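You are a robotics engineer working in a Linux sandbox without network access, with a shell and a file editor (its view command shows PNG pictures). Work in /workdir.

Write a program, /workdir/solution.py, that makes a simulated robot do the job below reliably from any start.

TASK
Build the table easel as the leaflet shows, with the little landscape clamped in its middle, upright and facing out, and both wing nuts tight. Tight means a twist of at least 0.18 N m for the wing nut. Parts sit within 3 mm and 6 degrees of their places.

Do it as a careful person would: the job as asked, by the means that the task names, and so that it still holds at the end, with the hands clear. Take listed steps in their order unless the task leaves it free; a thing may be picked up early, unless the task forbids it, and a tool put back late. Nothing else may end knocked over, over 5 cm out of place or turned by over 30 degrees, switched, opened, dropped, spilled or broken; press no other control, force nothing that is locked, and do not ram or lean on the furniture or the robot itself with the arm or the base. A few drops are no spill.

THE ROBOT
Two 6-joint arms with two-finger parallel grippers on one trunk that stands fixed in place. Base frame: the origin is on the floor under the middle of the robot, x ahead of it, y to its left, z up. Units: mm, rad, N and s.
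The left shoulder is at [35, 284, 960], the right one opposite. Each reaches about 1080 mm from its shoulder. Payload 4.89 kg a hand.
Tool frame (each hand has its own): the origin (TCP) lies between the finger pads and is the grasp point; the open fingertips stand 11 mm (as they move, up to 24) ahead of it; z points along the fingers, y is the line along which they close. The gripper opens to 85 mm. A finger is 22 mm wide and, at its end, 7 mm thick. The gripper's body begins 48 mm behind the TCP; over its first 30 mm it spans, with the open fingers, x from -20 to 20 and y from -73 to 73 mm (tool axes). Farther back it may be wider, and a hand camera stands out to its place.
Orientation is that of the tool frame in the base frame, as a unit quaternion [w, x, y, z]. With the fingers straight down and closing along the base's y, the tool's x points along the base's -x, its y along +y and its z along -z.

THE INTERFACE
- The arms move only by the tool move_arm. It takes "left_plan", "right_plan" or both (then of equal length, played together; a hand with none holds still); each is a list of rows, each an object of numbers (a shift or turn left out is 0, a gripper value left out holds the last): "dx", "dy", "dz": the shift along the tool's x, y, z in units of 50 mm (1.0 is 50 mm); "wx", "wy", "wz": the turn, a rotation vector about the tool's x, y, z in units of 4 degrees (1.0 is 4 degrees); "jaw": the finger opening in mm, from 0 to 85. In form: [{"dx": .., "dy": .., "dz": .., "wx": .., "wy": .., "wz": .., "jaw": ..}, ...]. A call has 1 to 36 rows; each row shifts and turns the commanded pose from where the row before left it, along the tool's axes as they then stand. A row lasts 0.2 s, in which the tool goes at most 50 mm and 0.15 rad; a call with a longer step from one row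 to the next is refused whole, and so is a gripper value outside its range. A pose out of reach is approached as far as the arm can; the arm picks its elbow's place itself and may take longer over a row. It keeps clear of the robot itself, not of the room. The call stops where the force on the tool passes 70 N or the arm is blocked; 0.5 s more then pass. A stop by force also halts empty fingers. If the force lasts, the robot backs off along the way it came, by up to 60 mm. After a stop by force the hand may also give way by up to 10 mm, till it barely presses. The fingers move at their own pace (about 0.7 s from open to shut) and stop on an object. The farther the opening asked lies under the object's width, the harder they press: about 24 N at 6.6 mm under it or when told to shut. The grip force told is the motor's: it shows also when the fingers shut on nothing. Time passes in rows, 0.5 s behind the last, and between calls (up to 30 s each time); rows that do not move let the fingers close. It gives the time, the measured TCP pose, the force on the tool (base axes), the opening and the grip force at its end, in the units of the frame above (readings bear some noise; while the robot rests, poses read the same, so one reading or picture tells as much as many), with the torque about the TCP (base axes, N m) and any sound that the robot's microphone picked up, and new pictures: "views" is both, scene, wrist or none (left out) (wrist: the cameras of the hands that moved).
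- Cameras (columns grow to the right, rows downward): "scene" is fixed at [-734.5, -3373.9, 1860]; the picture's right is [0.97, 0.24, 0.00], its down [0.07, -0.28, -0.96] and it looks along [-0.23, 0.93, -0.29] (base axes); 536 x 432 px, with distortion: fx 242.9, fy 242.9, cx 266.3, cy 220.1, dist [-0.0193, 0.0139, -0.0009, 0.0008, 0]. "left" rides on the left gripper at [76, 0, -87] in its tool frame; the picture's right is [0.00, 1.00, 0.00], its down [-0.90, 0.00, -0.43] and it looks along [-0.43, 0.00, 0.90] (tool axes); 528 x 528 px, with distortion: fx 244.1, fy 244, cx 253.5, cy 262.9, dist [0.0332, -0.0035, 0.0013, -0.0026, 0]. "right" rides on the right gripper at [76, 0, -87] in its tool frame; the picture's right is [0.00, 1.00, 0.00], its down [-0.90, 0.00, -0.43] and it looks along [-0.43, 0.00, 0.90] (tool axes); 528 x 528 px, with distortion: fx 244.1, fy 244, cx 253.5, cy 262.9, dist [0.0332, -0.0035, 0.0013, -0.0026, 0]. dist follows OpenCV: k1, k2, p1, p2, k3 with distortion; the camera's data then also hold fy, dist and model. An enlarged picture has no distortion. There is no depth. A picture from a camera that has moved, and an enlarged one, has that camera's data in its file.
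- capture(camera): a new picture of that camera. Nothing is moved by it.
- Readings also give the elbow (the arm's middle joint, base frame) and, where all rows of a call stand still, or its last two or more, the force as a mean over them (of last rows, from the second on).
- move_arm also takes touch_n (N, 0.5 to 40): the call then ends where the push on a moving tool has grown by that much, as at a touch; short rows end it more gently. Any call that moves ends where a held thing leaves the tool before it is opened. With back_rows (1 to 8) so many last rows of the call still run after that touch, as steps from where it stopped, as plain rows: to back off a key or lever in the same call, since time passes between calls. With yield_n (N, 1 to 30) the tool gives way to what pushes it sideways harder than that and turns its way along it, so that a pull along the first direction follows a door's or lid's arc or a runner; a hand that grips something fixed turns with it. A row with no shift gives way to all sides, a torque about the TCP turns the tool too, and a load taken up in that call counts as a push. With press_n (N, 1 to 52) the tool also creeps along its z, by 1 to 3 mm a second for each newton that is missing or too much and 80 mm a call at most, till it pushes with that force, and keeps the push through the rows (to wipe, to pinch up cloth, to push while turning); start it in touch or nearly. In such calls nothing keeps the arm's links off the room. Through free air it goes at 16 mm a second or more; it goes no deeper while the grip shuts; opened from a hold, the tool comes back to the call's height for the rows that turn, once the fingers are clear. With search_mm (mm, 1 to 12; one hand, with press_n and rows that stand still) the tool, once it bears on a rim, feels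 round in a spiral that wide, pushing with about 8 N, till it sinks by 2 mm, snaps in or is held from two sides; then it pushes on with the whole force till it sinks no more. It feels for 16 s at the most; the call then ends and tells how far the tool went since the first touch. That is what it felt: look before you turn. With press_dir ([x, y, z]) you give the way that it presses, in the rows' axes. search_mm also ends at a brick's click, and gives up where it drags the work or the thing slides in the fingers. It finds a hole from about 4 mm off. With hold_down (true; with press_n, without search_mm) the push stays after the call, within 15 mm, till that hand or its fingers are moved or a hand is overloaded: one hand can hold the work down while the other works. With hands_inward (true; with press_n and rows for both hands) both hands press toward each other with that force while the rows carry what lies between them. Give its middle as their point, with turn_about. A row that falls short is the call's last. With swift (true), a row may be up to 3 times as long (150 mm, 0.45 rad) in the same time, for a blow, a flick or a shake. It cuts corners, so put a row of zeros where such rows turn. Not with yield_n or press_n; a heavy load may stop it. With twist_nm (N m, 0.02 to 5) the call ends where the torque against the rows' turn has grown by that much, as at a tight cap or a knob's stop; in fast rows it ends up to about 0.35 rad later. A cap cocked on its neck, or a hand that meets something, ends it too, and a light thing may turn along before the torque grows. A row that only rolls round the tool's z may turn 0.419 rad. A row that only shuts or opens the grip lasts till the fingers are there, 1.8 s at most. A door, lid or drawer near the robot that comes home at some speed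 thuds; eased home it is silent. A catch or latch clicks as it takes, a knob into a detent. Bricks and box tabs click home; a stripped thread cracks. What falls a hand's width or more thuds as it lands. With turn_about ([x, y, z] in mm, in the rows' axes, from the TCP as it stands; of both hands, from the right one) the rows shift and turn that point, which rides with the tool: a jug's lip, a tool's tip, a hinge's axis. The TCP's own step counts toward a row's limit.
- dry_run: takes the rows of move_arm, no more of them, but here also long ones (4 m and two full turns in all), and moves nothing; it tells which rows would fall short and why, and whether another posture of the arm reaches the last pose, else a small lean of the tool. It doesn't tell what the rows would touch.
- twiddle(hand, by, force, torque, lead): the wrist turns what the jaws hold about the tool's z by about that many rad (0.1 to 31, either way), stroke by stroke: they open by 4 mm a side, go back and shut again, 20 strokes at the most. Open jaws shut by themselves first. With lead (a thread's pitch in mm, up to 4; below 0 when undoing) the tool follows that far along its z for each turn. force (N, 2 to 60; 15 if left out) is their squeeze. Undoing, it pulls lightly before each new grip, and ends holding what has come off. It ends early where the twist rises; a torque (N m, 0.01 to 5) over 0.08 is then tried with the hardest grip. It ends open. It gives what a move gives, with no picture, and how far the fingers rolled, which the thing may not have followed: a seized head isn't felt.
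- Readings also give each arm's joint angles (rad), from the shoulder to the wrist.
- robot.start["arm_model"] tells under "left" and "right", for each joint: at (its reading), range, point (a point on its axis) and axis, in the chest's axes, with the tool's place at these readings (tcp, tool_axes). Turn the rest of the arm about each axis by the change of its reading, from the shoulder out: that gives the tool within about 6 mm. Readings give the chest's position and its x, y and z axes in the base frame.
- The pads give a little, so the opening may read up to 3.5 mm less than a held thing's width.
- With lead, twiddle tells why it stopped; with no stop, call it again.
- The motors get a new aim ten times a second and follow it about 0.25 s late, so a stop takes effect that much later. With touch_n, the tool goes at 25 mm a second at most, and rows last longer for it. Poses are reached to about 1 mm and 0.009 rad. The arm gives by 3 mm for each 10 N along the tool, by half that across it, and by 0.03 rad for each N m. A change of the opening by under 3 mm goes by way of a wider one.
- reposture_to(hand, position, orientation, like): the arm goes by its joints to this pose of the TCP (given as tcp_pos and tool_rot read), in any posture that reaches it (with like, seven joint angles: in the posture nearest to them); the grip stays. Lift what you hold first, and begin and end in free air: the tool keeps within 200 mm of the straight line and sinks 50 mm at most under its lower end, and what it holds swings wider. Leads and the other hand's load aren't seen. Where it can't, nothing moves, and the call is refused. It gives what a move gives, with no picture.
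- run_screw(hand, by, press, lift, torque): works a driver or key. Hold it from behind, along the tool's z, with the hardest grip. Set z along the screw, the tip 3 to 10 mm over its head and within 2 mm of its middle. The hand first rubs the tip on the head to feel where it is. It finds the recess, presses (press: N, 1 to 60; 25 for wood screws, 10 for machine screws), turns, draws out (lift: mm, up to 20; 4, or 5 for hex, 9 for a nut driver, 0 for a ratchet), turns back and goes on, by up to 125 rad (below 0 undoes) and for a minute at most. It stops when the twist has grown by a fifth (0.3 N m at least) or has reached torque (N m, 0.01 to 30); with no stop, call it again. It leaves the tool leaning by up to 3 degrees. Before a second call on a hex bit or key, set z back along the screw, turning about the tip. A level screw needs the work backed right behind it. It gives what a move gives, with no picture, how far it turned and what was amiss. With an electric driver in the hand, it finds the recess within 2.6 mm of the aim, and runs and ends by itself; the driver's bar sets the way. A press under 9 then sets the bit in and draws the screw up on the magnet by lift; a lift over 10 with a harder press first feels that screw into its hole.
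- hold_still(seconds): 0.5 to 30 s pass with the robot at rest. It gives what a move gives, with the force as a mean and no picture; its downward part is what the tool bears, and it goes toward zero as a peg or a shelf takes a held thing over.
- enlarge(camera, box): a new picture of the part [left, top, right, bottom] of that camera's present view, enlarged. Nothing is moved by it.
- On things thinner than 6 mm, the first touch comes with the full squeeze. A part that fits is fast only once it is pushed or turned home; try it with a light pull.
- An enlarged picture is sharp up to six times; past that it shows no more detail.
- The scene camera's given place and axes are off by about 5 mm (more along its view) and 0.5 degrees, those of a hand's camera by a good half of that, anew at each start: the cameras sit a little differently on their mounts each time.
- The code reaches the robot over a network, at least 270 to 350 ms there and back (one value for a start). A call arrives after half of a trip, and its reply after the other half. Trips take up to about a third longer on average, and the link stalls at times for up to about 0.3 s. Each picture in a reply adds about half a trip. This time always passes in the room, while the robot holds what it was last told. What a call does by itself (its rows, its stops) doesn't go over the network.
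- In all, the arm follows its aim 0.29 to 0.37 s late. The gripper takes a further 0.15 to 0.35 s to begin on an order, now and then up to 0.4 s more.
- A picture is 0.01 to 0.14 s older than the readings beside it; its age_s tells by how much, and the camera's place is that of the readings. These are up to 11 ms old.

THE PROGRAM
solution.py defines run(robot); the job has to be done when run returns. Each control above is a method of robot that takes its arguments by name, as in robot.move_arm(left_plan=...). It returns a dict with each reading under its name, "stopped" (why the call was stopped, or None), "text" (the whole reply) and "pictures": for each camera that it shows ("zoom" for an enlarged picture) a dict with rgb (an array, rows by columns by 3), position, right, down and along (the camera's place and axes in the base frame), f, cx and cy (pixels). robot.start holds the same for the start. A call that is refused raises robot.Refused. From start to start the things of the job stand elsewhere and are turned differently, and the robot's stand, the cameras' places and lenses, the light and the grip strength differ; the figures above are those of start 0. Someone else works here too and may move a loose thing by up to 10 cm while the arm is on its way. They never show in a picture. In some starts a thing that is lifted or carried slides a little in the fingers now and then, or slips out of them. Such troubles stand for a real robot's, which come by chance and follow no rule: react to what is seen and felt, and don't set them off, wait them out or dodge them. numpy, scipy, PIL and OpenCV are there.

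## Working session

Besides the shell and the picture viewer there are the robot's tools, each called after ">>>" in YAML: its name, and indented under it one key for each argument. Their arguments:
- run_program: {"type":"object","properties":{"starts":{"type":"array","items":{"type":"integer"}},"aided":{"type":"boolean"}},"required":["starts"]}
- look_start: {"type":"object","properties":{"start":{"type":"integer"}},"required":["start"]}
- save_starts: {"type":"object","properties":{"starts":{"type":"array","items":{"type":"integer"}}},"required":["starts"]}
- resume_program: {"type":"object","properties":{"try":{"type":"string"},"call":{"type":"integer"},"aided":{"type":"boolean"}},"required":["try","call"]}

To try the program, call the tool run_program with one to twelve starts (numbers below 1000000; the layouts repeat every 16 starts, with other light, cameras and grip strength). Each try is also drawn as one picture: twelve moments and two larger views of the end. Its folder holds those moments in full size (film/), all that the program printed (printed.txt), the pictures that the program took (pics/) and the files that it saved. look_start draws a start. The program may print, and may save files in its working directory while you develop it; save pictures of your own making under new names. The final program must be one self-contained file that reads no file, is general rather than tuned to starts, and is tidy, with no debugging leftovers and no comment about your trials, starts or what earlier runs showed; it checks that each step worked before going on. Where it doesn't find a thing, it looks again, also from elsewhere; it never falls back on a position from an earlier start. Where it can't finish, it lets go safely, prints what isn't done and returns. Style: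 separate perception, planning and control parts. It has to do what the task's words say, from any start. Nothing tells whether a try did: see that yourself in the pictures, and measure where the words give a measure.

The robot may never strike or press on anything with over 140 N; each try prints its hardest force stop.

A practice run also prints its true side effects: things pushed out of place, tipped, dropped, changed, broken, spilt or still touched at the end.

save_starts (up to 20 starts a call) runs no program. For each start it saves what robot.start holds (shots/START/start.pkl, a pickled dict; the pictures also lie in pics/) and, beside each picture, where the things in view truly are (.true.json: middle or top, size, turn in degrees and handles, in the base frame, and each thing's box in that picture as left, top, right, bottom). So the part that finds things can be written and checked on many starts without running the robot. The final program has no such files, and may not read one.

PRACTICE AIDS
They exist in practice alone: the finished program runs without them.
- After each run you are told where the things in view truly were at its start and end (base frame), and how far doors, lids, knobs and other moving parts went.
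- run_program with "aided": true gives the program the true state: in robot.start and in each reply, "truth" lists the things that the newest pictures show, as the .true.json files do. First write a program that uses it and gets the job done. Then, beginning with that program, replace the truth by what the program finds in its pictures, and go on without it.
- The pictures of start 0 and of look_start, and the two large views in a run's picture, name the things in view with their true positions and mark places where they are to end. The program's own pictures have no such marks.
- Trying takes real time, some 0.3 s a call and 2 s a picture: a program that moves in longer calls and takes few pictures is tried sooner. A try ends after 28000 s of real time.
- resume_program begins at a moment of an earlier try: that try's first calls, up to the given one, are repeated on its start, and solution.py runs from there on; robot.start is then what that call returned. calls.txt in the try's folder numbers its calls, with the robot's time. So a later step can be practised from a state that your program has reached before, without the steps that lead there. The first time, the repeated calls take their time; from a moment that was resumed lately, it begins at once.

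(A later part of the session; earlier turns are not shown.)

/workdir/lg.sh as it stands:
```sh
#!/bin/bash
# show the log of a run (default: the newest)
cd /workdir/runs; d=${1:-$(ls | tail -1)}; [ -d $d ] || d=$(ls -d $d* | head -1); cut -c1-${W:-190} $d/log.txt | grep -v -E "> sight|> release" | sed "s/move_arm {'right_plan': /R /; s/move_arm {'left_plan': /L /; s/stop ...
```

```bash
cd /workdir && W=200 ./lg.sh 033_start3 | awk '/^#98 |#98 /{f=1} f' | head -90
```

```text
 #98 t346 R 1} [67.0] tcp [438.9 -325. 747.7] F [0. 0.4 0.3] T [-3. -1. 0.] gap 67.2 
 #99 t348 R 6} tcp [454.6 -319.9 790.3] F [0.1 0. -0.2] T [2. 0. -3.] gap 67.2 
 EXTRA {1.59 times; it has an f, cx and cy of its own: }
 fit ledge moved [-0.7 0.6 -0. 0. 0. 0. ] agree 0.89 vs truth [-0.3 0.9 0. ] yaw 0.0 tilt 0.0/0
< next_carry cpu 0 ledge right cost 4.4 slant 0 open 12.099999999999998 
> approach ledge
 #101 t352 R 6} [12.099999999999998] tcp [443.2 -347.3 807.4] F [1.4 -0.1 0.6] T [-1. -1. 1.] gap 11.9 
 EXTRA {1.78 times; it has an f, cx and cy of its own: }
 fit ledge moved [0.2 0.3 0.1 0. 0. -0.1] agree 0.91 vs truth [-0.2 1.2 0.1] yaw -0.1 tilt 0.0/0
> grasp ledge
 #103 t354 R 1} tcp [442.9 -348.1 800.5] F [0.3 -0.5 -0.1] T [1. -1. 0.] gap 11.9 
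 #104 t357 R 10, touch_n: 5.0} tcp [440.7 -347.6 762.3] F [-0.1 -0.1 0. ] T [-3. 2. -3.] gap 11.9 
 #105 t359 R 1} [0.0] tcp [440.4 -347.6 761.7] F [0. -0.7 0.1] T [-5. 2. -4.] gap 6.7 
 #106 t361 R 6} tcp [441.6 -345.6 800.9] F [0.1 0.5 -1.6] T [-5. -2. 5.] gap 6.7 
> insert
 #107 t370 R 36} tcp [445.2 -513.3 1049.8] F [-0.1 0.6 -1.6] T [-1. 5. 6.] gap 6.7 
 EXTRA {1.24 times; it has an f, cx and cy of its own: }
 fit ledge moved [0.6 -0.6 -3.3 -1.1 -1.1 -0.3] agree 0.97 vs truth [-0. -0.6 1.7] yaw 0.0 tilt 1.7/1
 fit ledge moved [0.2 -0.1 -4.9 -0.7 -0.1 -0.1] agree 0.98 vs truth [0.3 -0.5 0.1] yaw 0.2 tilt 0.9/1
 fit base moved [-0. 0.2 0. 0. 0. 0.1] agree 0.00 vs truth [-0.2 0.6 0.5] yaw 0.0 tilt 0.0/0
 fit base moved [-0.7 9.3 0. 0. 0. 5.5] agree 0.17 vs truth [8.9 2. 0.5] yaw 5.4 tilt 0.0/0
 fit upright moved [-0. -0. 0. 0.1 -0.2 -0. ] agree 0.59 vs truth [0.3 -0. 0.2] yaw -0.0 tilt 0.3/0
 fit upright moved [-0. 0. 0. -0. -0.4 -0. ] agree 0.49 vs truth [-0.4 -0.2 0.2] yaw -0.0 tilt 0.4/0
> relocate_easel
 #110 t376 R 8} tcp [541.5 -512.2 1072.5] F [0.5 0.3 -1.5] T [-2. 1. 1.] gap 6.7 
 #112 t383 R 24} tcp [615.5 -509.4 959.7] F [1.3 -0.2 2. ] T [-12. 23. 7.] gap 7.2 
 #114 t393 R 36} tcp [488.8 -514.1 1066.6] F [1. 0.9 -1.1] T [10. -6. -11.] gap 6.8 
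 #115 t396 R 12} tcp [460.9 -507.6 955.6] F [1.7 1.4 -0.6] T [11. 1. -10.] gap 7.2 
 fit base moved [0.1 0.1 -0.1 0. 0. -0.3] agree 0.40 vs truth [105.9 34.5 0.4] yaw -53.3 tilt 0.0/0
 fit base moved [0.1 0.1 -0.1 0. 0. -0.3] agree 0.40 vs truth [105.9 34.5 0.4] yaw -53.3 tilt 0.0/0
 fit base moved [-0.1 -2.2 0. 0. 0. 1.2] agree 0.30 vs truth [105.6 34.5 0.3] yaw -53.3 tilt 0.0/0
 fit base moved [0.8 -3.5 0. 0. 0. 2.1] agree 0.23 vs truth [20.3 98. 0.3] yaw 32.6 tilt 0.0/0
 fit base moved [0.3 -1.1 0. 0. 0. 1.9] agree 0.29 vs truth [-1.2 0.6 0.3] yaw -0.1 tilt 0.0/0
 fit base moved [-0.3 0.6 0. 0. 0. 1.6] agree 0.21 vs truth [65.3 31.7 0.3] yaw -52.9 tilt 0.0/0
PRINT the base is lost
> set_down
 #117 t408 R 12} tcp [443.6 -347.6 807.7] F [1.6 1.3 3.7] T [-10. 21. -2.] gap 6.8 
 fit ledge moved [-1.3 -0.6 -0.6 -0.3 -0.1 0.1] agree 0.07 vs truth [-5.9 -1.4 -0.6] yaw 0.5 tilt 0.3/26
 fit ledge moved [13.3 -0.3 -5.5 -0.2 -11.3 -0.1] agree 0.47 vs truth [4.9 3. -5.8] yaw 0.4 tilt 11.1/26
 fit ledge moved [11.4 -0. 1.8 -0.2 -25.7 -0.2] agree 0.83 vs truth [-0.4 1.3 0.4] yaw 0.3 tilt 25.5/26
 #119 t411 R 8, touch_n: 3.0} tcp [444.1 -349. 799.3] F [0.1 0.3 -1.1] T [-7. 11. -2.] gap 6.8 row4: TOUCH 
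 #120 t413 R 4} tcp [451.1 -346.4 805.7] F [-0.3 0.6 -2. ] T [-1. -2. 1.] gap 6.8 
PRINT something lies where the ledge was to be put
> set_down
 #121 t418 R 5} tcp [387.2 -386.7 805.6] F [-0.2 0.2 -1.3] T [-2. 0. -1.] gap 6.8 
 fit ledge moved [-0.1 0.1 -0.1 -0. 0.1 0.1] agree 0.86 vs truth [-0.2 1.2 -0.2] yaw 0.1 tilt 0.4/1
 #123 t421 R 8, touch_n: 3.0} tcp [388.4 -387.1 771.6] F [-0.1 0.1 -1.3] T [-2. -2. -1.] gap 6.8 
 #124 t424 R 14, touch_n: 2.5} tcp [387.9 -387.4 766.3] F [1.1 -0.8 -1.5] T [-4. -3. 1.] gap 6.8 row9: TOUCH 
 #125 t426 R 1} [12.099999999999998] tcp [388.2 -386.9 765.8] F [0.7 -0.7 0.6] T [-2. 1. 2.] gap 12.2 
 #126 t428 R 6} tcp [405.4 -378.2 806.4] F [-0.2 0.2 -0.3] T [1. 2. 1.] gap 12.2 
 EXTRA {1.77 times; it has an f, cx and cy of its own: }
 fit ledge moved [0.5 2.2 -0.2 0. 0. 0.6] agree 0.95 vs truth [0.2 0.6 -0.2] yaw -0.4 tilt 0.0/0
< next_carry cpu 0 ledge right cost 7.4 slant 0 open 12.099999999999998 
> approach ledge
 #128 t432 R 7} [12.099999999999998] tcp [379.7 -387.3 806.7] F [0.3 -0.2 -0.8] T [-1. 3. -1.] gap 12.2 
 EXTRA {1.79 times; it has an f, cx and cy of its own: }
 fit ledge moved [0.1 0.2 0.1 0. 0. -0.2] agree 0.86 vs truth [0.2 0.9 -0.1] yaw -0.6 tilt 0.0/0
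> grasp ledge
 #130 t434 R 1} tcp [379.9 -387.5 798.5] F [-0.8 -0.3 -0.5] T [-1. 2. -2.] gap 12.2 
 #131 t437 R 10, touch_n: 5.0} tcp [380.2 -388.7 761.2] F [0.4 -0.2 0.2] T [1. -2. 0.] gap 12.2 
 #132 t439 R 1} [0.0] tcp [380. -388.7 761.2] F [-0.1 -0.1 1.5] T [-20. 15. 3.] gap 7.0 
 #133 t441 R 5} tcp [379.9 -388.4 802.2] F [0.4 -0.4 -2.4] T [-4. -6. -2.] gap 7.0 
> insert
 #134 t450 R 36} tcp [446.7 -513.8 1087.6] F [-0.1 0.2 -2.2] T [3. 4. 5.] gap 7.0 
 #135 t451 R 2} tcp [446.9 -514. 1048.6] F [-0.1 -0.4 -1.9] T [-3. 7. 4.] gap 7.0 
 EXTRA {1.23 times; it has an f, cx and cy of its own: }
 fit ledge moved [-0.2 0.4 -0. 0.1 0. -0.1] agree 0.95 vs truth [0.1 -0.9 0.4] yaw -0.5 tilt 0.1/0
 fit base moved [0. -0. 0. 0. 0. 0.] agree 0.00 vs truth [106.9 34.5 0.4] yaw -53.3 tilt 0.0/0
 fit base moved [0. -0. 0. 0. 0. 0.] agree 0.00 vs truth [106.9 34.5 0.4] yaw -53.3 tilt 0.0/0
 fit upright moved [0. -0. 0. 0.1 0.1 -0.1] agree 0.21 vs truth [56.5 119.8 0.1] yaw -53.3 tilt 0.2/0
 fit upright moved [-0. 0. -0. -0.7 -0. 0. ] agree 0.05 vs truth [61.8 9.5 0.1] yaw -53.2 tilt 0.7/0
 #138 t456 R 6} tcp [506.3 -508.9 1039.5] F [0.2 -0.6 -2.1] T [-1. 1. -3.] gap 7.0 
> enter
 #139 t464 R 35, touch_n: 3.0} tcp [506.6 -509.1 1001.4] F [0.2 -0.3 -1.8] T [0. 1. -4.] gap 7.0 
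> lower
 #140 t472 R 36, touch_n: 8.0} tcp [506. -511.1 893.8] F [0.4 -0.9 -1.2] T [2. 4. -1.] gap 7.0 
 #141 t478 R 23, touch_n: 8.0} tcp [505.4 -508.4 826.1] F [-0.6 0.6 -2.5] T [2. 5. 0.] gap 7.0 
 #142 t481 R 9, touch_n: 5.0} tcp [505.3 -509.1 815.9] F [-0.2 0.2 -0.8] T [0. 7. 0.] gap 7.0 
> leave
 #143 t482 R 1} [12.099999999999998] tcp [505.3 -509.1 816. ] F [0.6 -1. 1.5] T [2. 0. 1.] gap 12.4 
 #144 t485 R 6} tcp [505. -508.7 860.2] F [-0.1 -0.7 -0.5] T [-4. -1. 0.] gap 12.4 
 fit base moved [0. 0. 0. 0. 0. 0.] agree 0.10 vs truth [106.9 34.5 0.4] yaw -53.2 tilt 0.0/0
 fit base moved [1.5 6.5 -0. 0. 0. -2.2] agree 0.11 vs truth [113.5 33.5 0.4] yaw -55.4 tilt 0.0/0
 fit ledge moved [0. 0.2 0. -0.1 -0. 0.1] agree 0.19 vs truth [7.1 -4.6 33.6] yaw -9.2 tilt 0.1/18
 fit ledge moved [0.2 0.2 -0.1 -0.1 -0. 0.1] agree 0.21 vs truth [7.1 -4.8 33.5] yaw -9.2 tilt 0.1/18
 fit ledge moved [0.3 0.2 -0.8 -0.1 -0. 0.1] agree 0.24 vs truth [7.1 -4.9 32.8] yaw -9.1 tilt 0.1/18
 OFF ledge None
 truth base [432.0, -543.0, 741.0] yaw 147.0 tilt 0 foot 720.0
 truth ledge [522.0, -504.0, 763.0] yaw -79.0 tilt 18 foot 719.0
> relocate ledge
```

```bash
cd /workdir && cat dev/hook.py | head -170; cat dev/e9.py
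```

```text
# ---------------- dev hook ----------------
import pickle, json, time, os, traceback
np.set_printoptions(precision=1, suppress=True, linewidth=170)
CFG = json.load(open('/workdir/dev/cfg.json'))
LOG = open('log.txt', 'w')
def log(*a):
    LOG.write(' '.join(map(str, a)) + '\n'); LOG.flush()
class Spy:
    def __init__(self, robot):
        self.r, self.n, self.start, self.Refused, self.truth, self.t = robot, 0, robot.start, robot.Refused, {}, 0
    def __getattr__(self, name):
        def call(**kw):
            reply = getattr(self.r, name)(**kw); self.n += 1
            side = 'left' if 'left_plan' in kw or kw.get('camera') == 'left' else 'right'
            if name == 'hold_still': side = getattr(self, 'side', 'right')
            self.side = side
            o = {k: (len(v) if k.endswith('plan') else v) for k, v in kw.items()}
            jaws = [r['jaw'] for k, v in kw.items() if k.endswith('plan') for r in v if 'jaw' in r]
            g = lambda k: np.array(reply.get(side + '_' + k, np.nan))
            self.t = reply.get('t', self.t)
            if name not in ("capture","enlarge"): log(f'  #{self.n} t{self.t:.0f} {name} {o} {jaws or ""} tcp', g('tcp_pos'), 'F', g('ft_force'), 'T', g('ft_torque') * 100, 'gap', g('finger_gap'), (reply['stopped'] or '').replace('the force on the tool changed by as much as was asked; the commanded pose now lies on the row\'s line, as far along as the tool got','TOUCH').replace('the torque grew by the amount asked; the commanded pose is now the measured one','TWIST'), ' '.join(l for l in reply['text'].split('\n') if 'sound' in l.lower() or 'heard' in l.lower()))
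            x = {k: v for k, v in reply.items() if k not in self.start and 'allow' not in k and 'mean force' not in k and k not in ('taken', 'truth') and 'as was asked' not in str(v) and 'amount asked' not in str(v) and k != 'heard'}
            if x: log('     EXTRA', x)
            if reply.get('truth'): self.truth = reply['truth']
            return reply
        return call
SPY = None; BUILDER = None
NAMES = {'base': 'easel base', 'upright': 'easel upright', 'ledge': 'dark easel ledge', 'canvas': 'little landscape', 'clamp': 'pale easel clamp', 'rail': 'head rail', 'nut': 'wing nut', 'leaflet': 'leaflet'}
def peek(hand, *kinds):
    hand.picture()
    for t in SPY.truth:
        if t['name'] in [NAMES[k] for k in kinds] and (t['name'] != 'wing nut' or np.linalg.norm(t['centre'] - hand.tool[:3, 3]) < 60): log('      truth', t['name'].split()[-1], t['centre'], 'yaw', t['yaw'], 'tilt', t['tilt'], 'foot', t['foot_top_z'][0])
def kind_of(shape): return next(k for k, v in SHAPES.items() if v is shape)
_fit = fit_pose; FITS = []; QUIET = [0]
def fit_pose(shape, guess, views, freedom, blockers=(), search=True):
    pose = _fit(shape, guess, views, freedom, blockers, search)
    if not QUIET[0]:
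        k = kind_of(shape); mid = apply(pose, (shape.low + shape.high) / 2)
        T = [t for t in SPY.truth if t['name'] == NAMES.get(k)]
        t = min(T, key=lambda t: np.linalg.norm(t['centre'] - mid)) if T else None
        log(f'    fit {k} moved', pose_twist(inv(guess) @ pose) * [1, 1, 1, 57.3, 57.3, 57.3], 'agree %.2f' % agreement(shape, pose, views, blockers), *(('vs truth', mid - t['centre'], 'yaw %.1f' % ((heading(pose) - t['yaw'] + 90) % 180 - 90), 'tilt %.1f/%s' % (lean(pose), t['tilt'])) if t else ()))
        for i, v in enumerate(views):
            if not hasattr(v, 'im'): v.im = np.asarray(v.lens['rgb'])[..., ::-1].copy(); v.name = 'ov/%03d_%d.jpg' % (SPY.n, i)
            e = Edges(shape, pose, v, blockers)
            if len(e.points):
                for p, o, s in zip(e.pixels, *e.match(1.5)):
                    cv2.circle(v.im, tuple(np.rint(p * 16).astype(int)), 12, (0, 255, 0) if abs(o) < 1.8 * e.slack and s > .2 else (0, 0, 255), -1, cv2.LINE_AA, 4)
            cv2.imwrite(v.name.replace('/', '_'), v.im)
        if CFG.get('keep'):
            FITS.append(dict(n=SPY.n, kind=k, guess=guess, pose=pose, freedom=freedom, search=search, blockers=[(kind_of(s), p) for s, p in blockers], truth=t,
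                             views=[(v.lens, v.mount.given, v.mount.correction, v.mount.table_colour, v.opening) for v in views]))
    return pose
def wrap(cls, name, quiet=False, show=lambda r: ''):
    f = getattr(cls, name)
    def g(*a, **k):
        t0 = time.process_time(); QUIET[0] += quiet
        if not quiet and QUIET[0] == 0: log(f'> {name}', *[x.kind for x in a if isinstance(x, Thing)], *[x for x in a if isinstance(x, str)])
        try: r = f(*a, **k)
        finally: QUIET[0] -= quiet
        if quiet and QUIET[0] == 0: log(f'< {name} cpu {time.process_time() - t0:.0f}', show(r))
        return r
    setattr(cls, name, g)
def show_carry(r):
    thing, c = r
    return c and f'{thing.kind} {c.planner.hand.side} cost {c.cost:.1f} slant {pose_slant(thing.pose @ c.grip.pose):.0f} open {c.grip.opening} ' + ('RELAY %s' % c.goal[:3, 3] if c.seat is None else '')
wrap(Looker, 'find_base', True); wrap(Looker, 'calibrate', True); wrap(Scene, 'find', True, lambda r: [t.kind for t in r]); wrap(Chooser, 'next_carry', True, show_carry)
for n, f in list(vars(Builder).items()):
    if callable(f) and n not in ('__init__', 'holder', 'build', 'fetch', 'advance'): wrap(Builder, n)
wrap(Looker, 'relocate'); wrap(Looker, 'relocate_easel')
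_vinit = View.__init__
def vinit(self, picture, mount, opening): _vinit(self, picture, mount, opening); self.opening = opening
View.__init__ = vinit
def save_state(b):
    sc = b.scene
    st = dict(scene={k: getattr(sc, k) for k in ('headroom', 'table', 'clutter', 'patch', 'holder_empty', 'wall')}, things=[{k: v for k, v in vars(t).items() if k != 'shape'} for t in sc.things], centre=b.rig.centre,
              parked=[b.rig.planners.index(p) for p in b.rig.parked],
              hands=[dict(hand={k: (v and tuple(v) if k == 'hold' else v) for k, v in vars(p.hand).items() if k not in ('robot', 'arm', 'mount', 'load')}, mount=vars(p.hand.mount), load=p.hand.load and sc.things.index(p.hand.load)) for p in b.rig.planners],
              start={k: v for k, v in SPY.start.items()})
    try: pickle.dump(st, open('state_%d.pkl' % SPY.n, 'wb')); log('STATE', SPY.n)
    except Exception as e: log('NOSTATE', e)
def load_state(robot, f):
    st = pickle.load(open(f, 'rb')); now = robot.start; robot.start = st['start']; b = Builder(robot); sc = b.scene
    vars(sc).update(st['scene']); b.rig.centre = st['centre']; b.rig.parked = [b.rig.planners[i] for i in st['parked']]
    for t, d in zip(sc.things, st['things']): vars(t).update(d)
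    for p, d in zip(b.rig.planners, st['hands']):
        vars(p.hand).update(d['hand']); p.hand.hold = p.hand.hold and Grip(*p.hand.hold); 't' in now and p.hand.take_readings(now); vars(p.hand.mount).update(d['mount']); p.hand.load = None if d['load'] is None else sc.things[d['load']]
    robot.n = int(f.split('_')[-1][:-4]); b.looker.survey = lambda: None; sc.face_from_leaflet = lambda: None
    return b
_mount = Builder.mount
def mount(self, *a):
    save_state(self); return _mount(self, *a)
Builder.mount = mount
def after(cls, name, fn):
    f = getattr(cls, name)
    def g(*a, **k):
        r = f(*a, **k); fn(r, *a); return r
    setattr(cls, name, g)
after(Looker, 'fit_mounted', lambda r, s, hand, part: (log('   OFF', part.kind, r), [log('      truth', t['name'].split()[-1], t['centre'], 'yaw', t['yaw'], 'tilt', t['tilt'], 'foot', t['foot_top_z'][0]) for t in SPY.truth if t['name'] in (NAMES['base'], NAMES[part.kind])]))
after(Wrench, 'draw_tight', lambda r, s: log('   TWIST %.2f height %.1f' % (r, s.height)))
after(Scene, 'put', lambda r, s, th, pose: QUIET[0] and log('    put', th.kind, th.middle, 'yaw %.0f lean %.0f' % (heading(pose), lean(pose))))
_rec = Builder.recover
def recover(self, planner):
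    peek(planner.hand, planner.hand.load.kind); return _rec(self, planner)
Builder.recover = recover
_print = print
def print(*a):
    log('PRINT', *a); _print(*a)
_run = run
def run(robot):
    global SPY, Builder
    SPY = Spy(robot); t0 = time.time()
    b = load_state(SPY, CFG['state']) if CFG.get('state') else Builder(SPY)
    try:
        if CFG.get('script'): exec(open(CFG['script']).read(), dict(globals(), b=b, robot=SPY))
        else: Builder = lambda robot: b; _run(SPY)
    except Exception: log(traceback.format_exc()[-900:]); print(traceback.format_exc().split('\n')[-2])
    save_state(b)
    if FITS: pickle.dump(FITS, open('fits.pkl', 'wb'))
    print('calls', SPY.n, 'cpu', round(time.process_time()), 'real', round(time.time() - t0))
# build up to the rail, then let nuts fall beside the base and go on with the job
b.looker.survey(); b.scene.face_from_leaflet(); sc = b.scene
rng = np.random.default_rng(int(abs(b.rig.centre[0] * 10)))
for kind in ORDER[:-1]:
    while sc.open_seats(kind): b.mount(kind)
def truth(at):
    ts = sorted([t for t in robot.truth if t['name'] == 'wing nut'], key=lambda t: np.linalg.norm(np.array(t['centre'][:2]) - at[:2]))
    return ts and {k: ts[0][k] for k in ('centre', 'yaw', 'tilt')}
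def believed(th):
    return th.pose is not None and ('in base', apply(inv(sc.base.pose), th.middle), 'mid', th.middle, 'lean %.0f' % lean(th.pose))
def plant(th, aim):
    picks = [p for p in b.chooser.picks(th, GRIPS['nut']) if p.planner.hand.calibrated]
    if not picks: return False
    c = picks[0]; pl, hand = c.planner, c.planner.hand
    for _ in range(3):
        if b.approach(th, c): break
    b.grasp(th, hand, c.grip)
    try:
        hand.line(raised(hand.aim, 40), 8.0)
        best = None
        for _ in range(4000):
            p = np.array(aim) + rng.normal(size=3) * (12, 12, 8)
            g = sc.base.pose @ shift(*p) @ turn('z', rng.uniform(0, 360)) @ POINTING_DOWN @ turn('y', rng.uniform(-58, 58))
            q = pl.arm.solve(g); d = np.linalg.norm(p - aim)
            if q is not None and (best is None or d < best[0]) and pl.clearance(q, 30.0, (th.shape, hand.held), other_aside=True)[0] > 3 and b.chooser.path_cost(pl, [g, g @ shift(z=-45)], 30.0, []) < 1e9: best = d, g
        b.rig.go(pl, best[1] @ shift(z=-45)); hand.line(best[1], 8.0)
    except Slipped: log('RESULT real slip')
    at = hand.tool @ hand.held; hand.load = None
    hand.grip(28); hand.line(hand.aim @ shift(z=-45), 8.0)
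    try: b.looker.relocate(pl, th, at[:3, 3])
    finally: log('RESULT dropped nut 0 0 call', robot.n, 'truth', truth(at[:3, 3]), 'believed', believed(th)); save_state(b)
    return True
def free(th):
    ways = b.chooser.mountings(th, sc.open_seats('nut')[0])
    for _ in range(8):
        if th.pose is None: b.looker.relocate(b.rig.surveyor(), th, sc.base.middle)
        carry = b.chooser.choose(th, ways)
        log('RESULT plan', show_carry((th, carry)))
        if carry is None: return False
        if carry.seat is not None: return True
        hand = carry.planner.hand
        try:
            if not hand.calibrated: b.looker.calibrate(carry.planner)
            if not b.approach(th, carry): pass
            elif not carry.grip.opening: b.drag(th, carry)
            else: b.grasp(th, hand, carry.grip); hand.line(raised(hand.aim, LIFT), 8.0); b.set_down(carry)
        except Slipped:
            log('RESULT slipped'); b.recover(carry.planner)
        except Trouble as e:
            log('RESULT trouble', e)
            if b.holder(): b.advance(th.kind, False)
        log('RESULT after call', robot.n, 'truth', th.pose is not None and truth(th.middle), 'believed', believed(th)); save_state(b)
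k = 0
for aim in ((20, -42, 35), (-55, -65, 35), (120, -20, 35), (-20, -42, 35), (55, -60, 35)):
    try:
        th = sc.of_kind('nut')[k]
        if not (plant(th, aim) and free(th)): k += 1
    except (Trouble, TypeError) as e:
        log('RESULT trouble', e); k += 1
    if k > 1 or b.holder(): break
```

```bash
cd /workdir && ls runs/033_start3 | grep -E "ov_(109|137|116)" ; python3 dev/mont.py 2 520 runs/033_start3/ov_109_0.jpg runs/033_start3/ov_109_1.jpg runs/033_start3/ov_137_0.jpg runs/033_start3/ov_137_1.jpg; cat dev/mont.py
```

```text
ov_109_0.jpg
ov_109_1.jpg
ov_116_0.jpg
ov_116_1.jpg
ov_116_2.jpg
ov_137_0.jpg
ov_137_1.jpg
import sys,pickle,cv2,numpy as np,glob,json,os
def load(f):
    if f.endswith('.pkl'): return pickle.load(open(f,'rb'))['rgb'][...,::-1].copy()
    return cv2.imread(f)
def mont(ims,cols,out,size=528,names=None):
    T=[]
    for k,i in enumerate(ims):
        s=size/max(i.shape[:2]); i=cv2.resize(i,None,fx=s,fy=s,interpolation=cv2.INTER_AREA if s<1 else cv2.INTER_CUBIC)
        t=np.zeros((size,size,3),np.uint8); t[:i.shape[0],:i.shape[1]]=i[:size,:size]
        if names: cv2.putText(t,names[k],(4,16),0,0.55,(255,255,0),1,cv2.LINE_AA)
        T.append(t)
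    while len(T)%cols: T.append(np.zeros_like(T[0]))
    cv2.imwrite(out,np.vstack([np.hstack(T[r:r+cols]) for r in range(0,len(T),cols)]))
if __name__=='__main__':
    cols=int(sys.argv[1]); size=int(sys.argv[2]); fs=sys.argv[3:]
    mont([load(f) for f in fs],cols,'/workdir/pics/t.png',size,[os.path.basename(f)[:-4] for f in fs])
```

```bash
cd /workdir && W=200 ./lg.sh 033_start8 | awk '/#31[0-9] /{f=1} f' | head -80
```

```text
 #311 t1031 R 12, touch_n: 3.0} tcp [453.9 -496.2 758. ] F [-0.1 -1.1 0.5] T [1. -1. 2.] gap 0.0 row12: TOUCH 
 #312 t1032 R 10, touch_n: 2.0} tcp [453.9 -496.3 758. ] F [0.1 -0.1 0.6] T [-2. 0. 2.] gap 0.0 row2: TOUCH 
 #313 t1036 R 16, press_n: 5.0, press_dir: [0.4999999999999998, 9.461411531024022e-18, 0.8660254037844387]} tcp [412.1 -521.6 746.1] F [0.8 0.7 3.6] T [2. -9. 3.] gap 0
 #314 t1039 R 7} tcp [392.2 -533.6 789.5] F [0.2 0.9 -0.1] T [-3. 1. -1.] gap 0.0 
> relocate nut
 #315 t1041 R 7} tcp [372.3 -627.7 913.8] F [-0.1 0. -0.5] T [1. 0. -1.] gap 0.0 
 #317 t1046 R 13} tcp [358.5 -513.3 944.9] F [0.8 -0.2 -0.5] T [-1. 1. -1.] gap 0.0 
 fit nut moved [-2.5 -0.7 0. 0. 0. -4.5] agree 0.79 vs truth [-0.3 0.1 -0.7] yaw 3.5 tilt 0.0/5
 fit nut moved [3.1 0.5 0. 0. 0. -5.6] agree 0.62 vs truth [-1.2 -0.9 -1.7] yaw 14.4 tilt 0.0/21
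 fit nut moved [-0.6 0.2 4.6 -0.9 -3. -0. ] agree 0.48 vs truth [-0.4 -2.8 -2.9] yaw -25.1 tilt 90.0/5
 fit nut moved [-0.7 0.2 2.1 -0.4 -1.5 0. ] agree 0.57 vs truth [1.5 -0.9 -2.9] yaw 6.4 tilt 90.0/5
 fit nut moved [-0.3 0.1 4.2 -0.9 -2.9 -0. ] agree 0.34 vs truth [4.3 -2.2 -2.9] yaw 35.0 tilt 90.0/5
 fit nut moved [2.9 -0.9 1.2 0.1 0.3 -0. ] agree 0.40 vs truth [-0.8 3.3 -2.9] yaw -21.6 tilt 90.0/5
 fit nut moved [-2.1 0.6 -3.5 -1.9 -6.3 0. ] agree 0.50 vs truth [6. -1.3 -2.9] yaw 1.4 tilt 90.0/5
 fit nut moved [3.8 -1.1 2.3 1.1 3.6 0. ] agree 0.53 vs truth [-2.9 -0.3 -2.9] yaw 41.7 tilt 90.0/5
 fit nut moved [4.7 -1.4 -0.7 -1.1 -3.8 -0. ] agree 0.51 vs truth [0.2 -2.6 -3.9] yaw -13.9 tilt 90.0/21
 fit nut moved [-8.9 2.6 0.4 2.6 8.7 -0. ] agree 0.47 vs truth [-11.5 -4.5 -3.9] yaw 29.0 tilt 90.0/21
 fit nut moved [-7.1 2.1 0.4 -0.9 -3.1 0. ] agree 0.45 vs truth [-9.4 -8.1 -3.9] yaw 46.8 tilt 90.0/21
 fit nut moved [-1.4 0.4 1.4 1. 3.3 0. ] agree 0.50 vs truth [-2.9 -1.1 -3.9] yaw -6.5 tilt 90.0/21
 fit nut moved [-1.3 0.4 1.5 2.2 7.6 0. ] agree 0.65 vs truth [-4.5 -0.8 -3.9] yaw 27.9 tilt 90.0/21
 fit nut moved [-5.7 1.7 0.4 0.1 0.3 -0. ] agree 0.63 vs truth [-0.2 2.3 -3.9] yaw 50.3 tilt 90.0/21
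 fit nut moved [-0.7 -0.2 4.6 0.4 -1.4 0. ] agree 0.45 vs truth [-0.2 -2.8 -2.9] yaw -23.4 tilt 90.0/5
 fit nut moved [-1.5 -0.5 2.5 1.4 -4.8 -0. ] agree 0.44 vs truth [0.2 -1.7 -2.9] yaw 3.0 tilt 90.0/5
 fit nut moved [-0.4 -0.1 4.1 0.2 -0.8 -0. ] agree 0.39 vs truth [4.5 -1.9 -2.9] yaw 37.2 tilt 90.0/5
 fit nut moved [1.1 0.3 -1. 1.6 -5.4 -0. ] agree 0.50 vs truth [1.5 0.4 -2.9] yaw -27.6 tilt 90.0/5
 fit nut moved [-2.3 -0.7 -0.1 2. -6.7 -0. ] agree 0.51 vs truth [5.4 2.1 -2.9] yaw 1.0 tilt 90.0/5
 fit nut moved [1.7 0.5 1.9 -1.5 5.1 0. ] agree 0.52 vs truth [-1.3 0.8 -2.9] yaw 43.4 tilt 90.0/5
 fit nut moved [-3.9 -1.2 -1. 1.3 -4.2 -0. ] agree 0.46 vs truth [-8.5 0. -3.9] yaw -14.4 tilt 90.0/21
 fit nut moved [-1.4 -0.4 1.7 -0.1 0.2 -0. ] agree 0.47 vs truth [-5. -4.2 -3.9] yaw 20.2 tilt 90.0/21
 fit nut moved [-1.1 -0.3 1.3 0.1 -0.2 -0. ] agree 0.60 vs truth [-4. -3.9 -3.9] yaw 49.8 tilt 90.0/21
 fit nut moved [3.5 1. 0. -1.1 3.7 0. ] agree 0.52 vs truth [-8.2 -1.1 -3.9] yaw -6.1 tilt 90.0/21
 fit nut moved [7. 2.1 2.2 1. -3.3 -0. ] agree 0.45 vs truth [-11.1 -1.8 -3.9] yaw 16.6 tilt 90.0/21
 fit nut moved [-1.8 -0.5 0.6 0.1 -0.5 0. ] agree 0.50 vs truth [-3.1 -0.3 -3.9] yaw 49.5 tilt 90.0/21
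 fit nut moved [-0.8 0.6 0.9 0. 0.1 -0.1] agree 0.51 vs truth [0.4 -1.1 -3.7] yaw -21.8 tilt 126.0/5
 fit nut moved [-0.8 1.1 1.5 -0. -2.8 2. ] agree 0.52 vs truth [1.6 -2.4 -3.7] yaw 4.6 tilt 126.0/5
 fit nut moved [-2.3 3.8 5.2 -0. 6.5 -4.7] agree 0.43 vs truth [6.7 -5.2 -3.7] yaw 46.0 tilt 126.0/5
 fit nut moved [2.6 0.7 1. -0. -1.9 1.4] agree 0.46 vs truth [0.4 4.7 -3.7] yaw -24.4 tilt 126.0/5
 fit nut moved [2.6 0.7 1. 0. 0.3 -0.2] agree 0.40 vs truth [-1.4 3.4 -3.7] yaw 8.4 tilt 126.0/5
 fit nut moved [0.7 -0.3 -0.4 -0. 7.4 -5.4] agree 0.43 vs truth [-0.2 0.7 -3.7] yaw 47.2 tilt 126.0/5
 fit nut moved [3.7 -1. -1.4 0. -1.8 1.3] agree 0.57 vs truth [-0.7 -2.9 -4.7] yaw -12.3 tilt 126.0/21
 fit nut moved [4.5 0.7 0.9 -0. -0.9 0.6] agree 0.52 vs truth [0.8 -3.7 -4.7] yaw 18.9 tilt 126.0/21
 fit nut moved [3.2 0.8 1.1 -0. 0.5 -0.3] agree 0.37 vs truth [0.4 -2. -4.7] yaw 50.6 tilt 126.0/21
 fit nut moved [-3.4 2.8 3.9 -0. -0.4 0.3] agree 0.51 vs truth [1. 3.2 -4.7] yaw -10.5 tilt 126.0/21
 fit nut moved [-2.1 1. 1.3 0. -2.2 1.6] agree 0.50 vs truth [-2.6 1.7 -4.7] yaw 17.3 tilt 126.0/21
 fit nut moved [-4.7 -0.2 -0.3 -0. -1.3 0.9] agree 0.45 vs truth [-1.5 2.2 -4.7] yaw 48.5 tilt 126.0/21
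RESULT after call 318 truth {centre: [486.0, -484.0, 730.0], yaw: 7.0, tilt: 5} believed (in base, array([-21.2, -38. , 9.4]), mid, array([485.7, -483.9, 729.3]), lean 0)
STATE 318
RESULT plan nut right cost 19.1 slant 45 open 0.0 RELAY [442.4 -508.9 719.6]
> approach nut
 #319 t1068 R 27} [0.0] tcp [432.2 -521.8 780.7] F [-0.4 -0.1 0.8] T [0. -1. -3.] gap 0.0 
 EXTRA {4.99 times; it has an f, cx and cy of its own: }
 fit nut moved [0.5 0.4 0. 0. 0. -2.4] agree 0.76 vs truth [0. 0.6 -0.6] yaw 1.1 tilt 0.0/5
> drag nut
 #321 t1072 R 11, touch_n: 3.0} tcp [455.6 -499.7 754.3] F [1. -0.6 -0.6] T [1. -2. 0.] gap 0.0 row11: TOUCH 
 #322 t1074 R 10, touch_n: 2.0} tcp [454.7 -500.6 752.3] F [-0.5 0.3 0.5] T [0. 1. 0.] gap 0.0 row4: TOUCH 
 #323 t1078 R 16, press_n: 5.0, press_dir: [-0.7071408004586253, -3.4147925280755685e-05, 0.7070727594531232]} tcp [411.8 -525.5 744.4] F [2.8 0.4 4.6] T [11. -10. 2.]
 #324 t1080 R 7} tcp [386.2 -543.9 779.4] F [-0.5 -0.6 -0.2] T [5. 0. -2.] gap 0.0 
> relocate nut
 #325 t1088 R 32} tcp [327.3 -580.2 915.9] F [-0.9 -0.2 0. ] T [-4. 0. 1.] gap 0.0 
 #327 t1092 R 12} tcp [444.2 -644. 914.6] F [-0.7 -0.3 -0.9] T [1. 1. 2.] gap 0.0 
 fit nut moved [5. 0.5 0. 0. 0. 1.7] agree 0.59 vs truth [7.5 5. -1.7] yaw 47.7 tilt 0.0/23
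 fit nut moved [-0.8 1.8 0. 0. 0. -9.7] agree 0.45 vs truth [1. -0.3 -1.7] yaw 39.3 tilt 0.0/21
 fit nut moved [-1.1 0.3 2. -1.6 -5.5 -0. ] agree 0.44 vs truth [2.8 -1.3 -3.9] yaw 10.3 tilt 90.0/23
 fit nut moved [1.6 -0.5 1.8 -0. -0. 0. ] agree 0.41 vs truth [6.8 1. -3.9] yaw 46.0 tilt 90.0/23
 fit nut moved [1. -0.3 1.9 -1.1 -3.6 0. ] agree 0.49 vs truth [6.2 1. -3.9] yaw 72.3 tilt 90.0/23
 fit nut moved [0.5 -0.1 1.9 2.2 7.6 0. ] agree 0.68 vs truth [2.1 2.3 -3.9] yaw 23.9 tilt 90.0/23
 fit nut moved [-1.3 0.4 4.6 1.7 5.7 -0. ] agree 0.56 vs truth [1.4 4.5 -3.9] yaw 51.9 tilt 90.0/23
 fit nut moved [-3. 0.9 4.1 0.2 0.5 0. ] agree 0.56 vs truth [1.2 5. -3.9] yaw 76.5 tilt 90.0/23
 fit nut moved [0.7 -0.2 1.4 -1.5 -5.1 0. ] agree 0.43 vs truth [3.1 -2.3 -3.9] yaw 13.6 tilt 90.0/21
 fit nut moved [2.4 -0.7 2. -1.1 -3.7 0. ] agree 0.38 vs truth [5.6 -1. -3.9] yaw 45.1 tilt 90.0/21
 fit nut moved [-6.4 1.9 -5.6 -0.7 -2.2 -0. ] agree 0.55 vs truth [-4.4 -6.4 -3.9] yaw 76.7 tilt 90.0/21
 fit nut moved [3.2 -0.9 1. 1.7 5.7 0. ] agree 0.57 vs truth [-1.5 -1.1 -3.9] yaw 24.9 tilt 90.0/21
 fit nut moved [-2.5 0.7 4.3 0.8 2.6 -0. ] agree 0.52 vs truth [1.3 3.6 -3.9] yaw 51.8 tilt 90.0/21
 fit nut moved [-2.9 0.9 4.1 -0.5 -1.6 0. ] agree 0.59 vs truth [-0.2 3.4 -3.9] yaw 77.3 tilt 90.0/21
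 fit nut moved [-1.1 -0.3 2. 1.3 -4.3 0. ] agree 0.49 vs truth [3. -1.3 -3.9] yaw 11.5 tilt 90.0/23
 fit nut moved [1.2 0.4 0.5 1.1 -3.8 -0. ] agree 0.52 vs truth [5.1 1.1 -3.9] yaw 42.0 tilt 90.0/23
 fit nut moved [0.5 0.2 1.1 1.1 -3.8 -0. ] agree 0.47 vs truth [5.4 0.7 -3.9] yaw 72.0 tilt 90.0/23
 fit nut moved [2.2 0.6 5.3 1.8 -6. -0. ] agree 0.56 vs truth [1.9 5.8 -3.9] yaw 9.8 tilt 90.0/23
 fit nut moved [0.4 0.1 5.4 0.5 -1.7 -0. ] agree 0.50 vs truth [0.5 4.8 -3.9] yaw 44.2 tilt 90.0/23
 fit nut moved [-2.7 -0.8 5.5 -1.1 3.6 -0. ] agree 0.50 vs truth [-0.4 4.6 -3.9] yaw 79.7 tilt 90.0/23
```

View /workdir/pics/t.png

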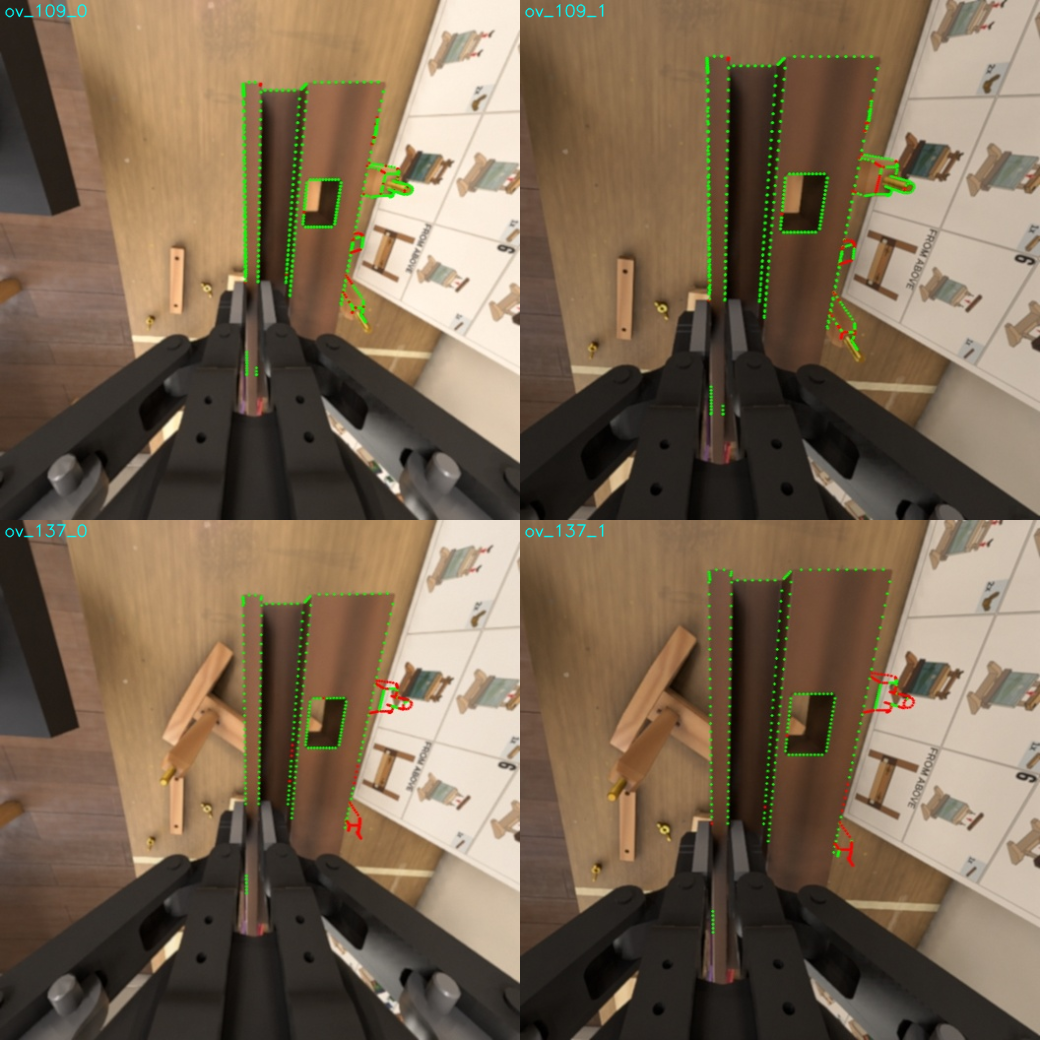

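```bash
cd /workdir && W=200 ./lg.sh 033_start8 | grep -v "fit nut" | awk '/#32[7-9] /{f=1} f' | head -50
```

```text
 #327 t1092 R 12} tcp [444.2 -644. 914.6] F [-0.7 -0.3 -0.9] T [1. 1. 2.] gap 0.0 
 #329 t1104 R 5} tcp [491. -678.7 986. ] F [-0.2 -0.3 1.1] T [2. -1. -3.] gap 0.0 
 EXTRA {5.03 times; it has an f, cx and cy of its own: }
 #331 t1108 R 14} tcp [421.5 -521.7 949.8] F [-0.6 0. 0.2] T [1. 4. -4.] gap 0.0 
 EXTRA {5.03 times; it has an f, cx and cy of its own: }
 #333 t1120 R 4} tcp [418.4 -564.2 949.8] F [0.4 -0.7 0.2] T [5. 1. -2.] gap 0.0 
 EXTRA {4.99 times; it has an f, cx and cy of its own: }
 #335 t1125 R 16} tcp [489.8 -656.6 923.3] F [0.4 1.5 0.1] T [4. -1. -1.] gap 0.0 
 EXTRA {4.99 times; it has an f, cx and cy of its own: }
 #337 t1138 R 4} tcp [527.1 -639.8 937.5] F [0.1 0.1 -0.5] T [-2. 3. 2.] gap 0.0 
 #339 t1142 R 10} tcp [529.3 -489.7 1009.2] F [0.7 -16.4 39.2] T [2. 14. 8.] gap 0.0 
 #341 t1146 R 15} tcp [418.2 -577.3 1011.4] F [3.4 0.6 5.6] T [0. -7. -3.] gap 0.0 row15: the force on the tool passed its limit at 98 N (the reading
 EXTRA {stops so far: 1, the hardest at 98 N, row15: the force on the tool passed its limit at 98 N (the readings are from after the stop); the commanded pose is no
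 #342 t1149 R 15} tcp [436.4 -563.9 1010.8] F [-0.8 -1.5 3.7] T [-6. 5. -3.] gap 0.0 row12: the force on the tool passed its limit at 70 N (the read
 EXTRA {stops so far: 2, the hardest at 98 N, row12: the force on the tool passed its limit at 70 N (the readings are from after the stop); the commanded pose is no
PRINT the right arm was row15: the force on the tool passed its limit at 98 N (the readings are from after the stop); the commanded pose is now the measured one
 #343 t1156 R 26} tcp [520.8 -720.8 1095.6] F [-0.2 -0.9 -0.3] T [-2. -1. 1.] gap 0.0 
 EXTRA {stops so far: 2, the hardest at 98 N}
 #345 t1161 R 18} tcp [739.3 -508.4 1098.5] F [-0.2 0.7 0.2] T [2. 5. -1.] gap 0.0 
 EXTRA {stops so far: 2, the hardest at 98 N}
 #347 t1166 R 18} tcp [524. -290.3 1098.2] F [-0.6 0.2 -0.1] T [0. -3. 1.] gap 0.0 
 EXTRA {stops so far: 2, the hardest at 98 N}
 #349 t1175 R 36} tcp [374.4 -500.5 1111.9] F [-0.6 0. 0. ] T [2. 0. 1.] gap 0.0 
 EXTRA {stops so far: 2, the hardest at 98 N}
 #350 t1179 R 15} tcp [303.9 -531.8 1096.7] F [1.1 0.5 0.6] T [0. -2. -4.] gap 0.0 
 EXTRA {stops so far: 2, the hardest at 98 N}
 #352 t1217 R 34} tcp [348.5 -438.1 1107.7] F [0.4 -0.2 0. ] T [1. -2. -2.] gap 0.0 
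 EXTRA {stops so far: 2, the hardest at 98 N}
 EXTRA {5.03 times; it has an f, cx and cy of its own: }
 #354 t1224 R 22} tcp [359.5 -522.6 922.6] F [-0.1 -0.3 -0.1] T [1. -1. 0.] gap 0.0 
 EXTRA {stops so far: 2, the hardest at 98 N}
 EXTRA {4.99 times; it has an f, cx and cy of its own: }
 #356 t1228 R 13} tcp [231.5 -709.4 985.7] F [-0.6 0.3 0. ] T [-1. -1. 3.] gap 0.0 
 EXTRA {stops so far: 2, the hardest at 98 N}
 EXTRA {4.99 times; it has an f, cx and cy of its own: }
 #358 t1232 R 13} tcp [253.8 -882.9 951. ] F [0. -0.1 -0.1] T [0. 3. 0.] gap 0.0 
 EXTRA {stops so far: 2, the hardest at 98 N}
 EXTRA {4.99 times; it has an f, cx and cy of its own: }
 #360 t1241 R 13} tcp [391.5 -655.2 989.4] F [0.2 0.7 -0.5] T [-1. -2. -2.] gap 0.0 
 EXTRA {stops so far: 2, the hardest at 98 N}
 EXTRA {4.99 times; it has an f, cx and cy of its own: }
 #362 t1245 R 13} tcp [410.6 -487. 965.4] F [-6.1 -13.2 36.4] T [46. -43. 12.] gap 0.0 
 EXTRA {stops so far: 2, the hardest at 98 N}
 EXTRA {4.99 times; it has an f, cx and cy of its own: }
RESULT trouble the nut is lost
RESULT after call 363 truth False believed False
STATE 363
> relocate nut
 #364 t1248 R 4} tcp [440.3 -504.4 963.8] F [-21.8 4.2 55.5] T [70. -62. 28.] gap 0.0 
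 EXTRA {stops so far: 2, the hardest at 98 N}
```

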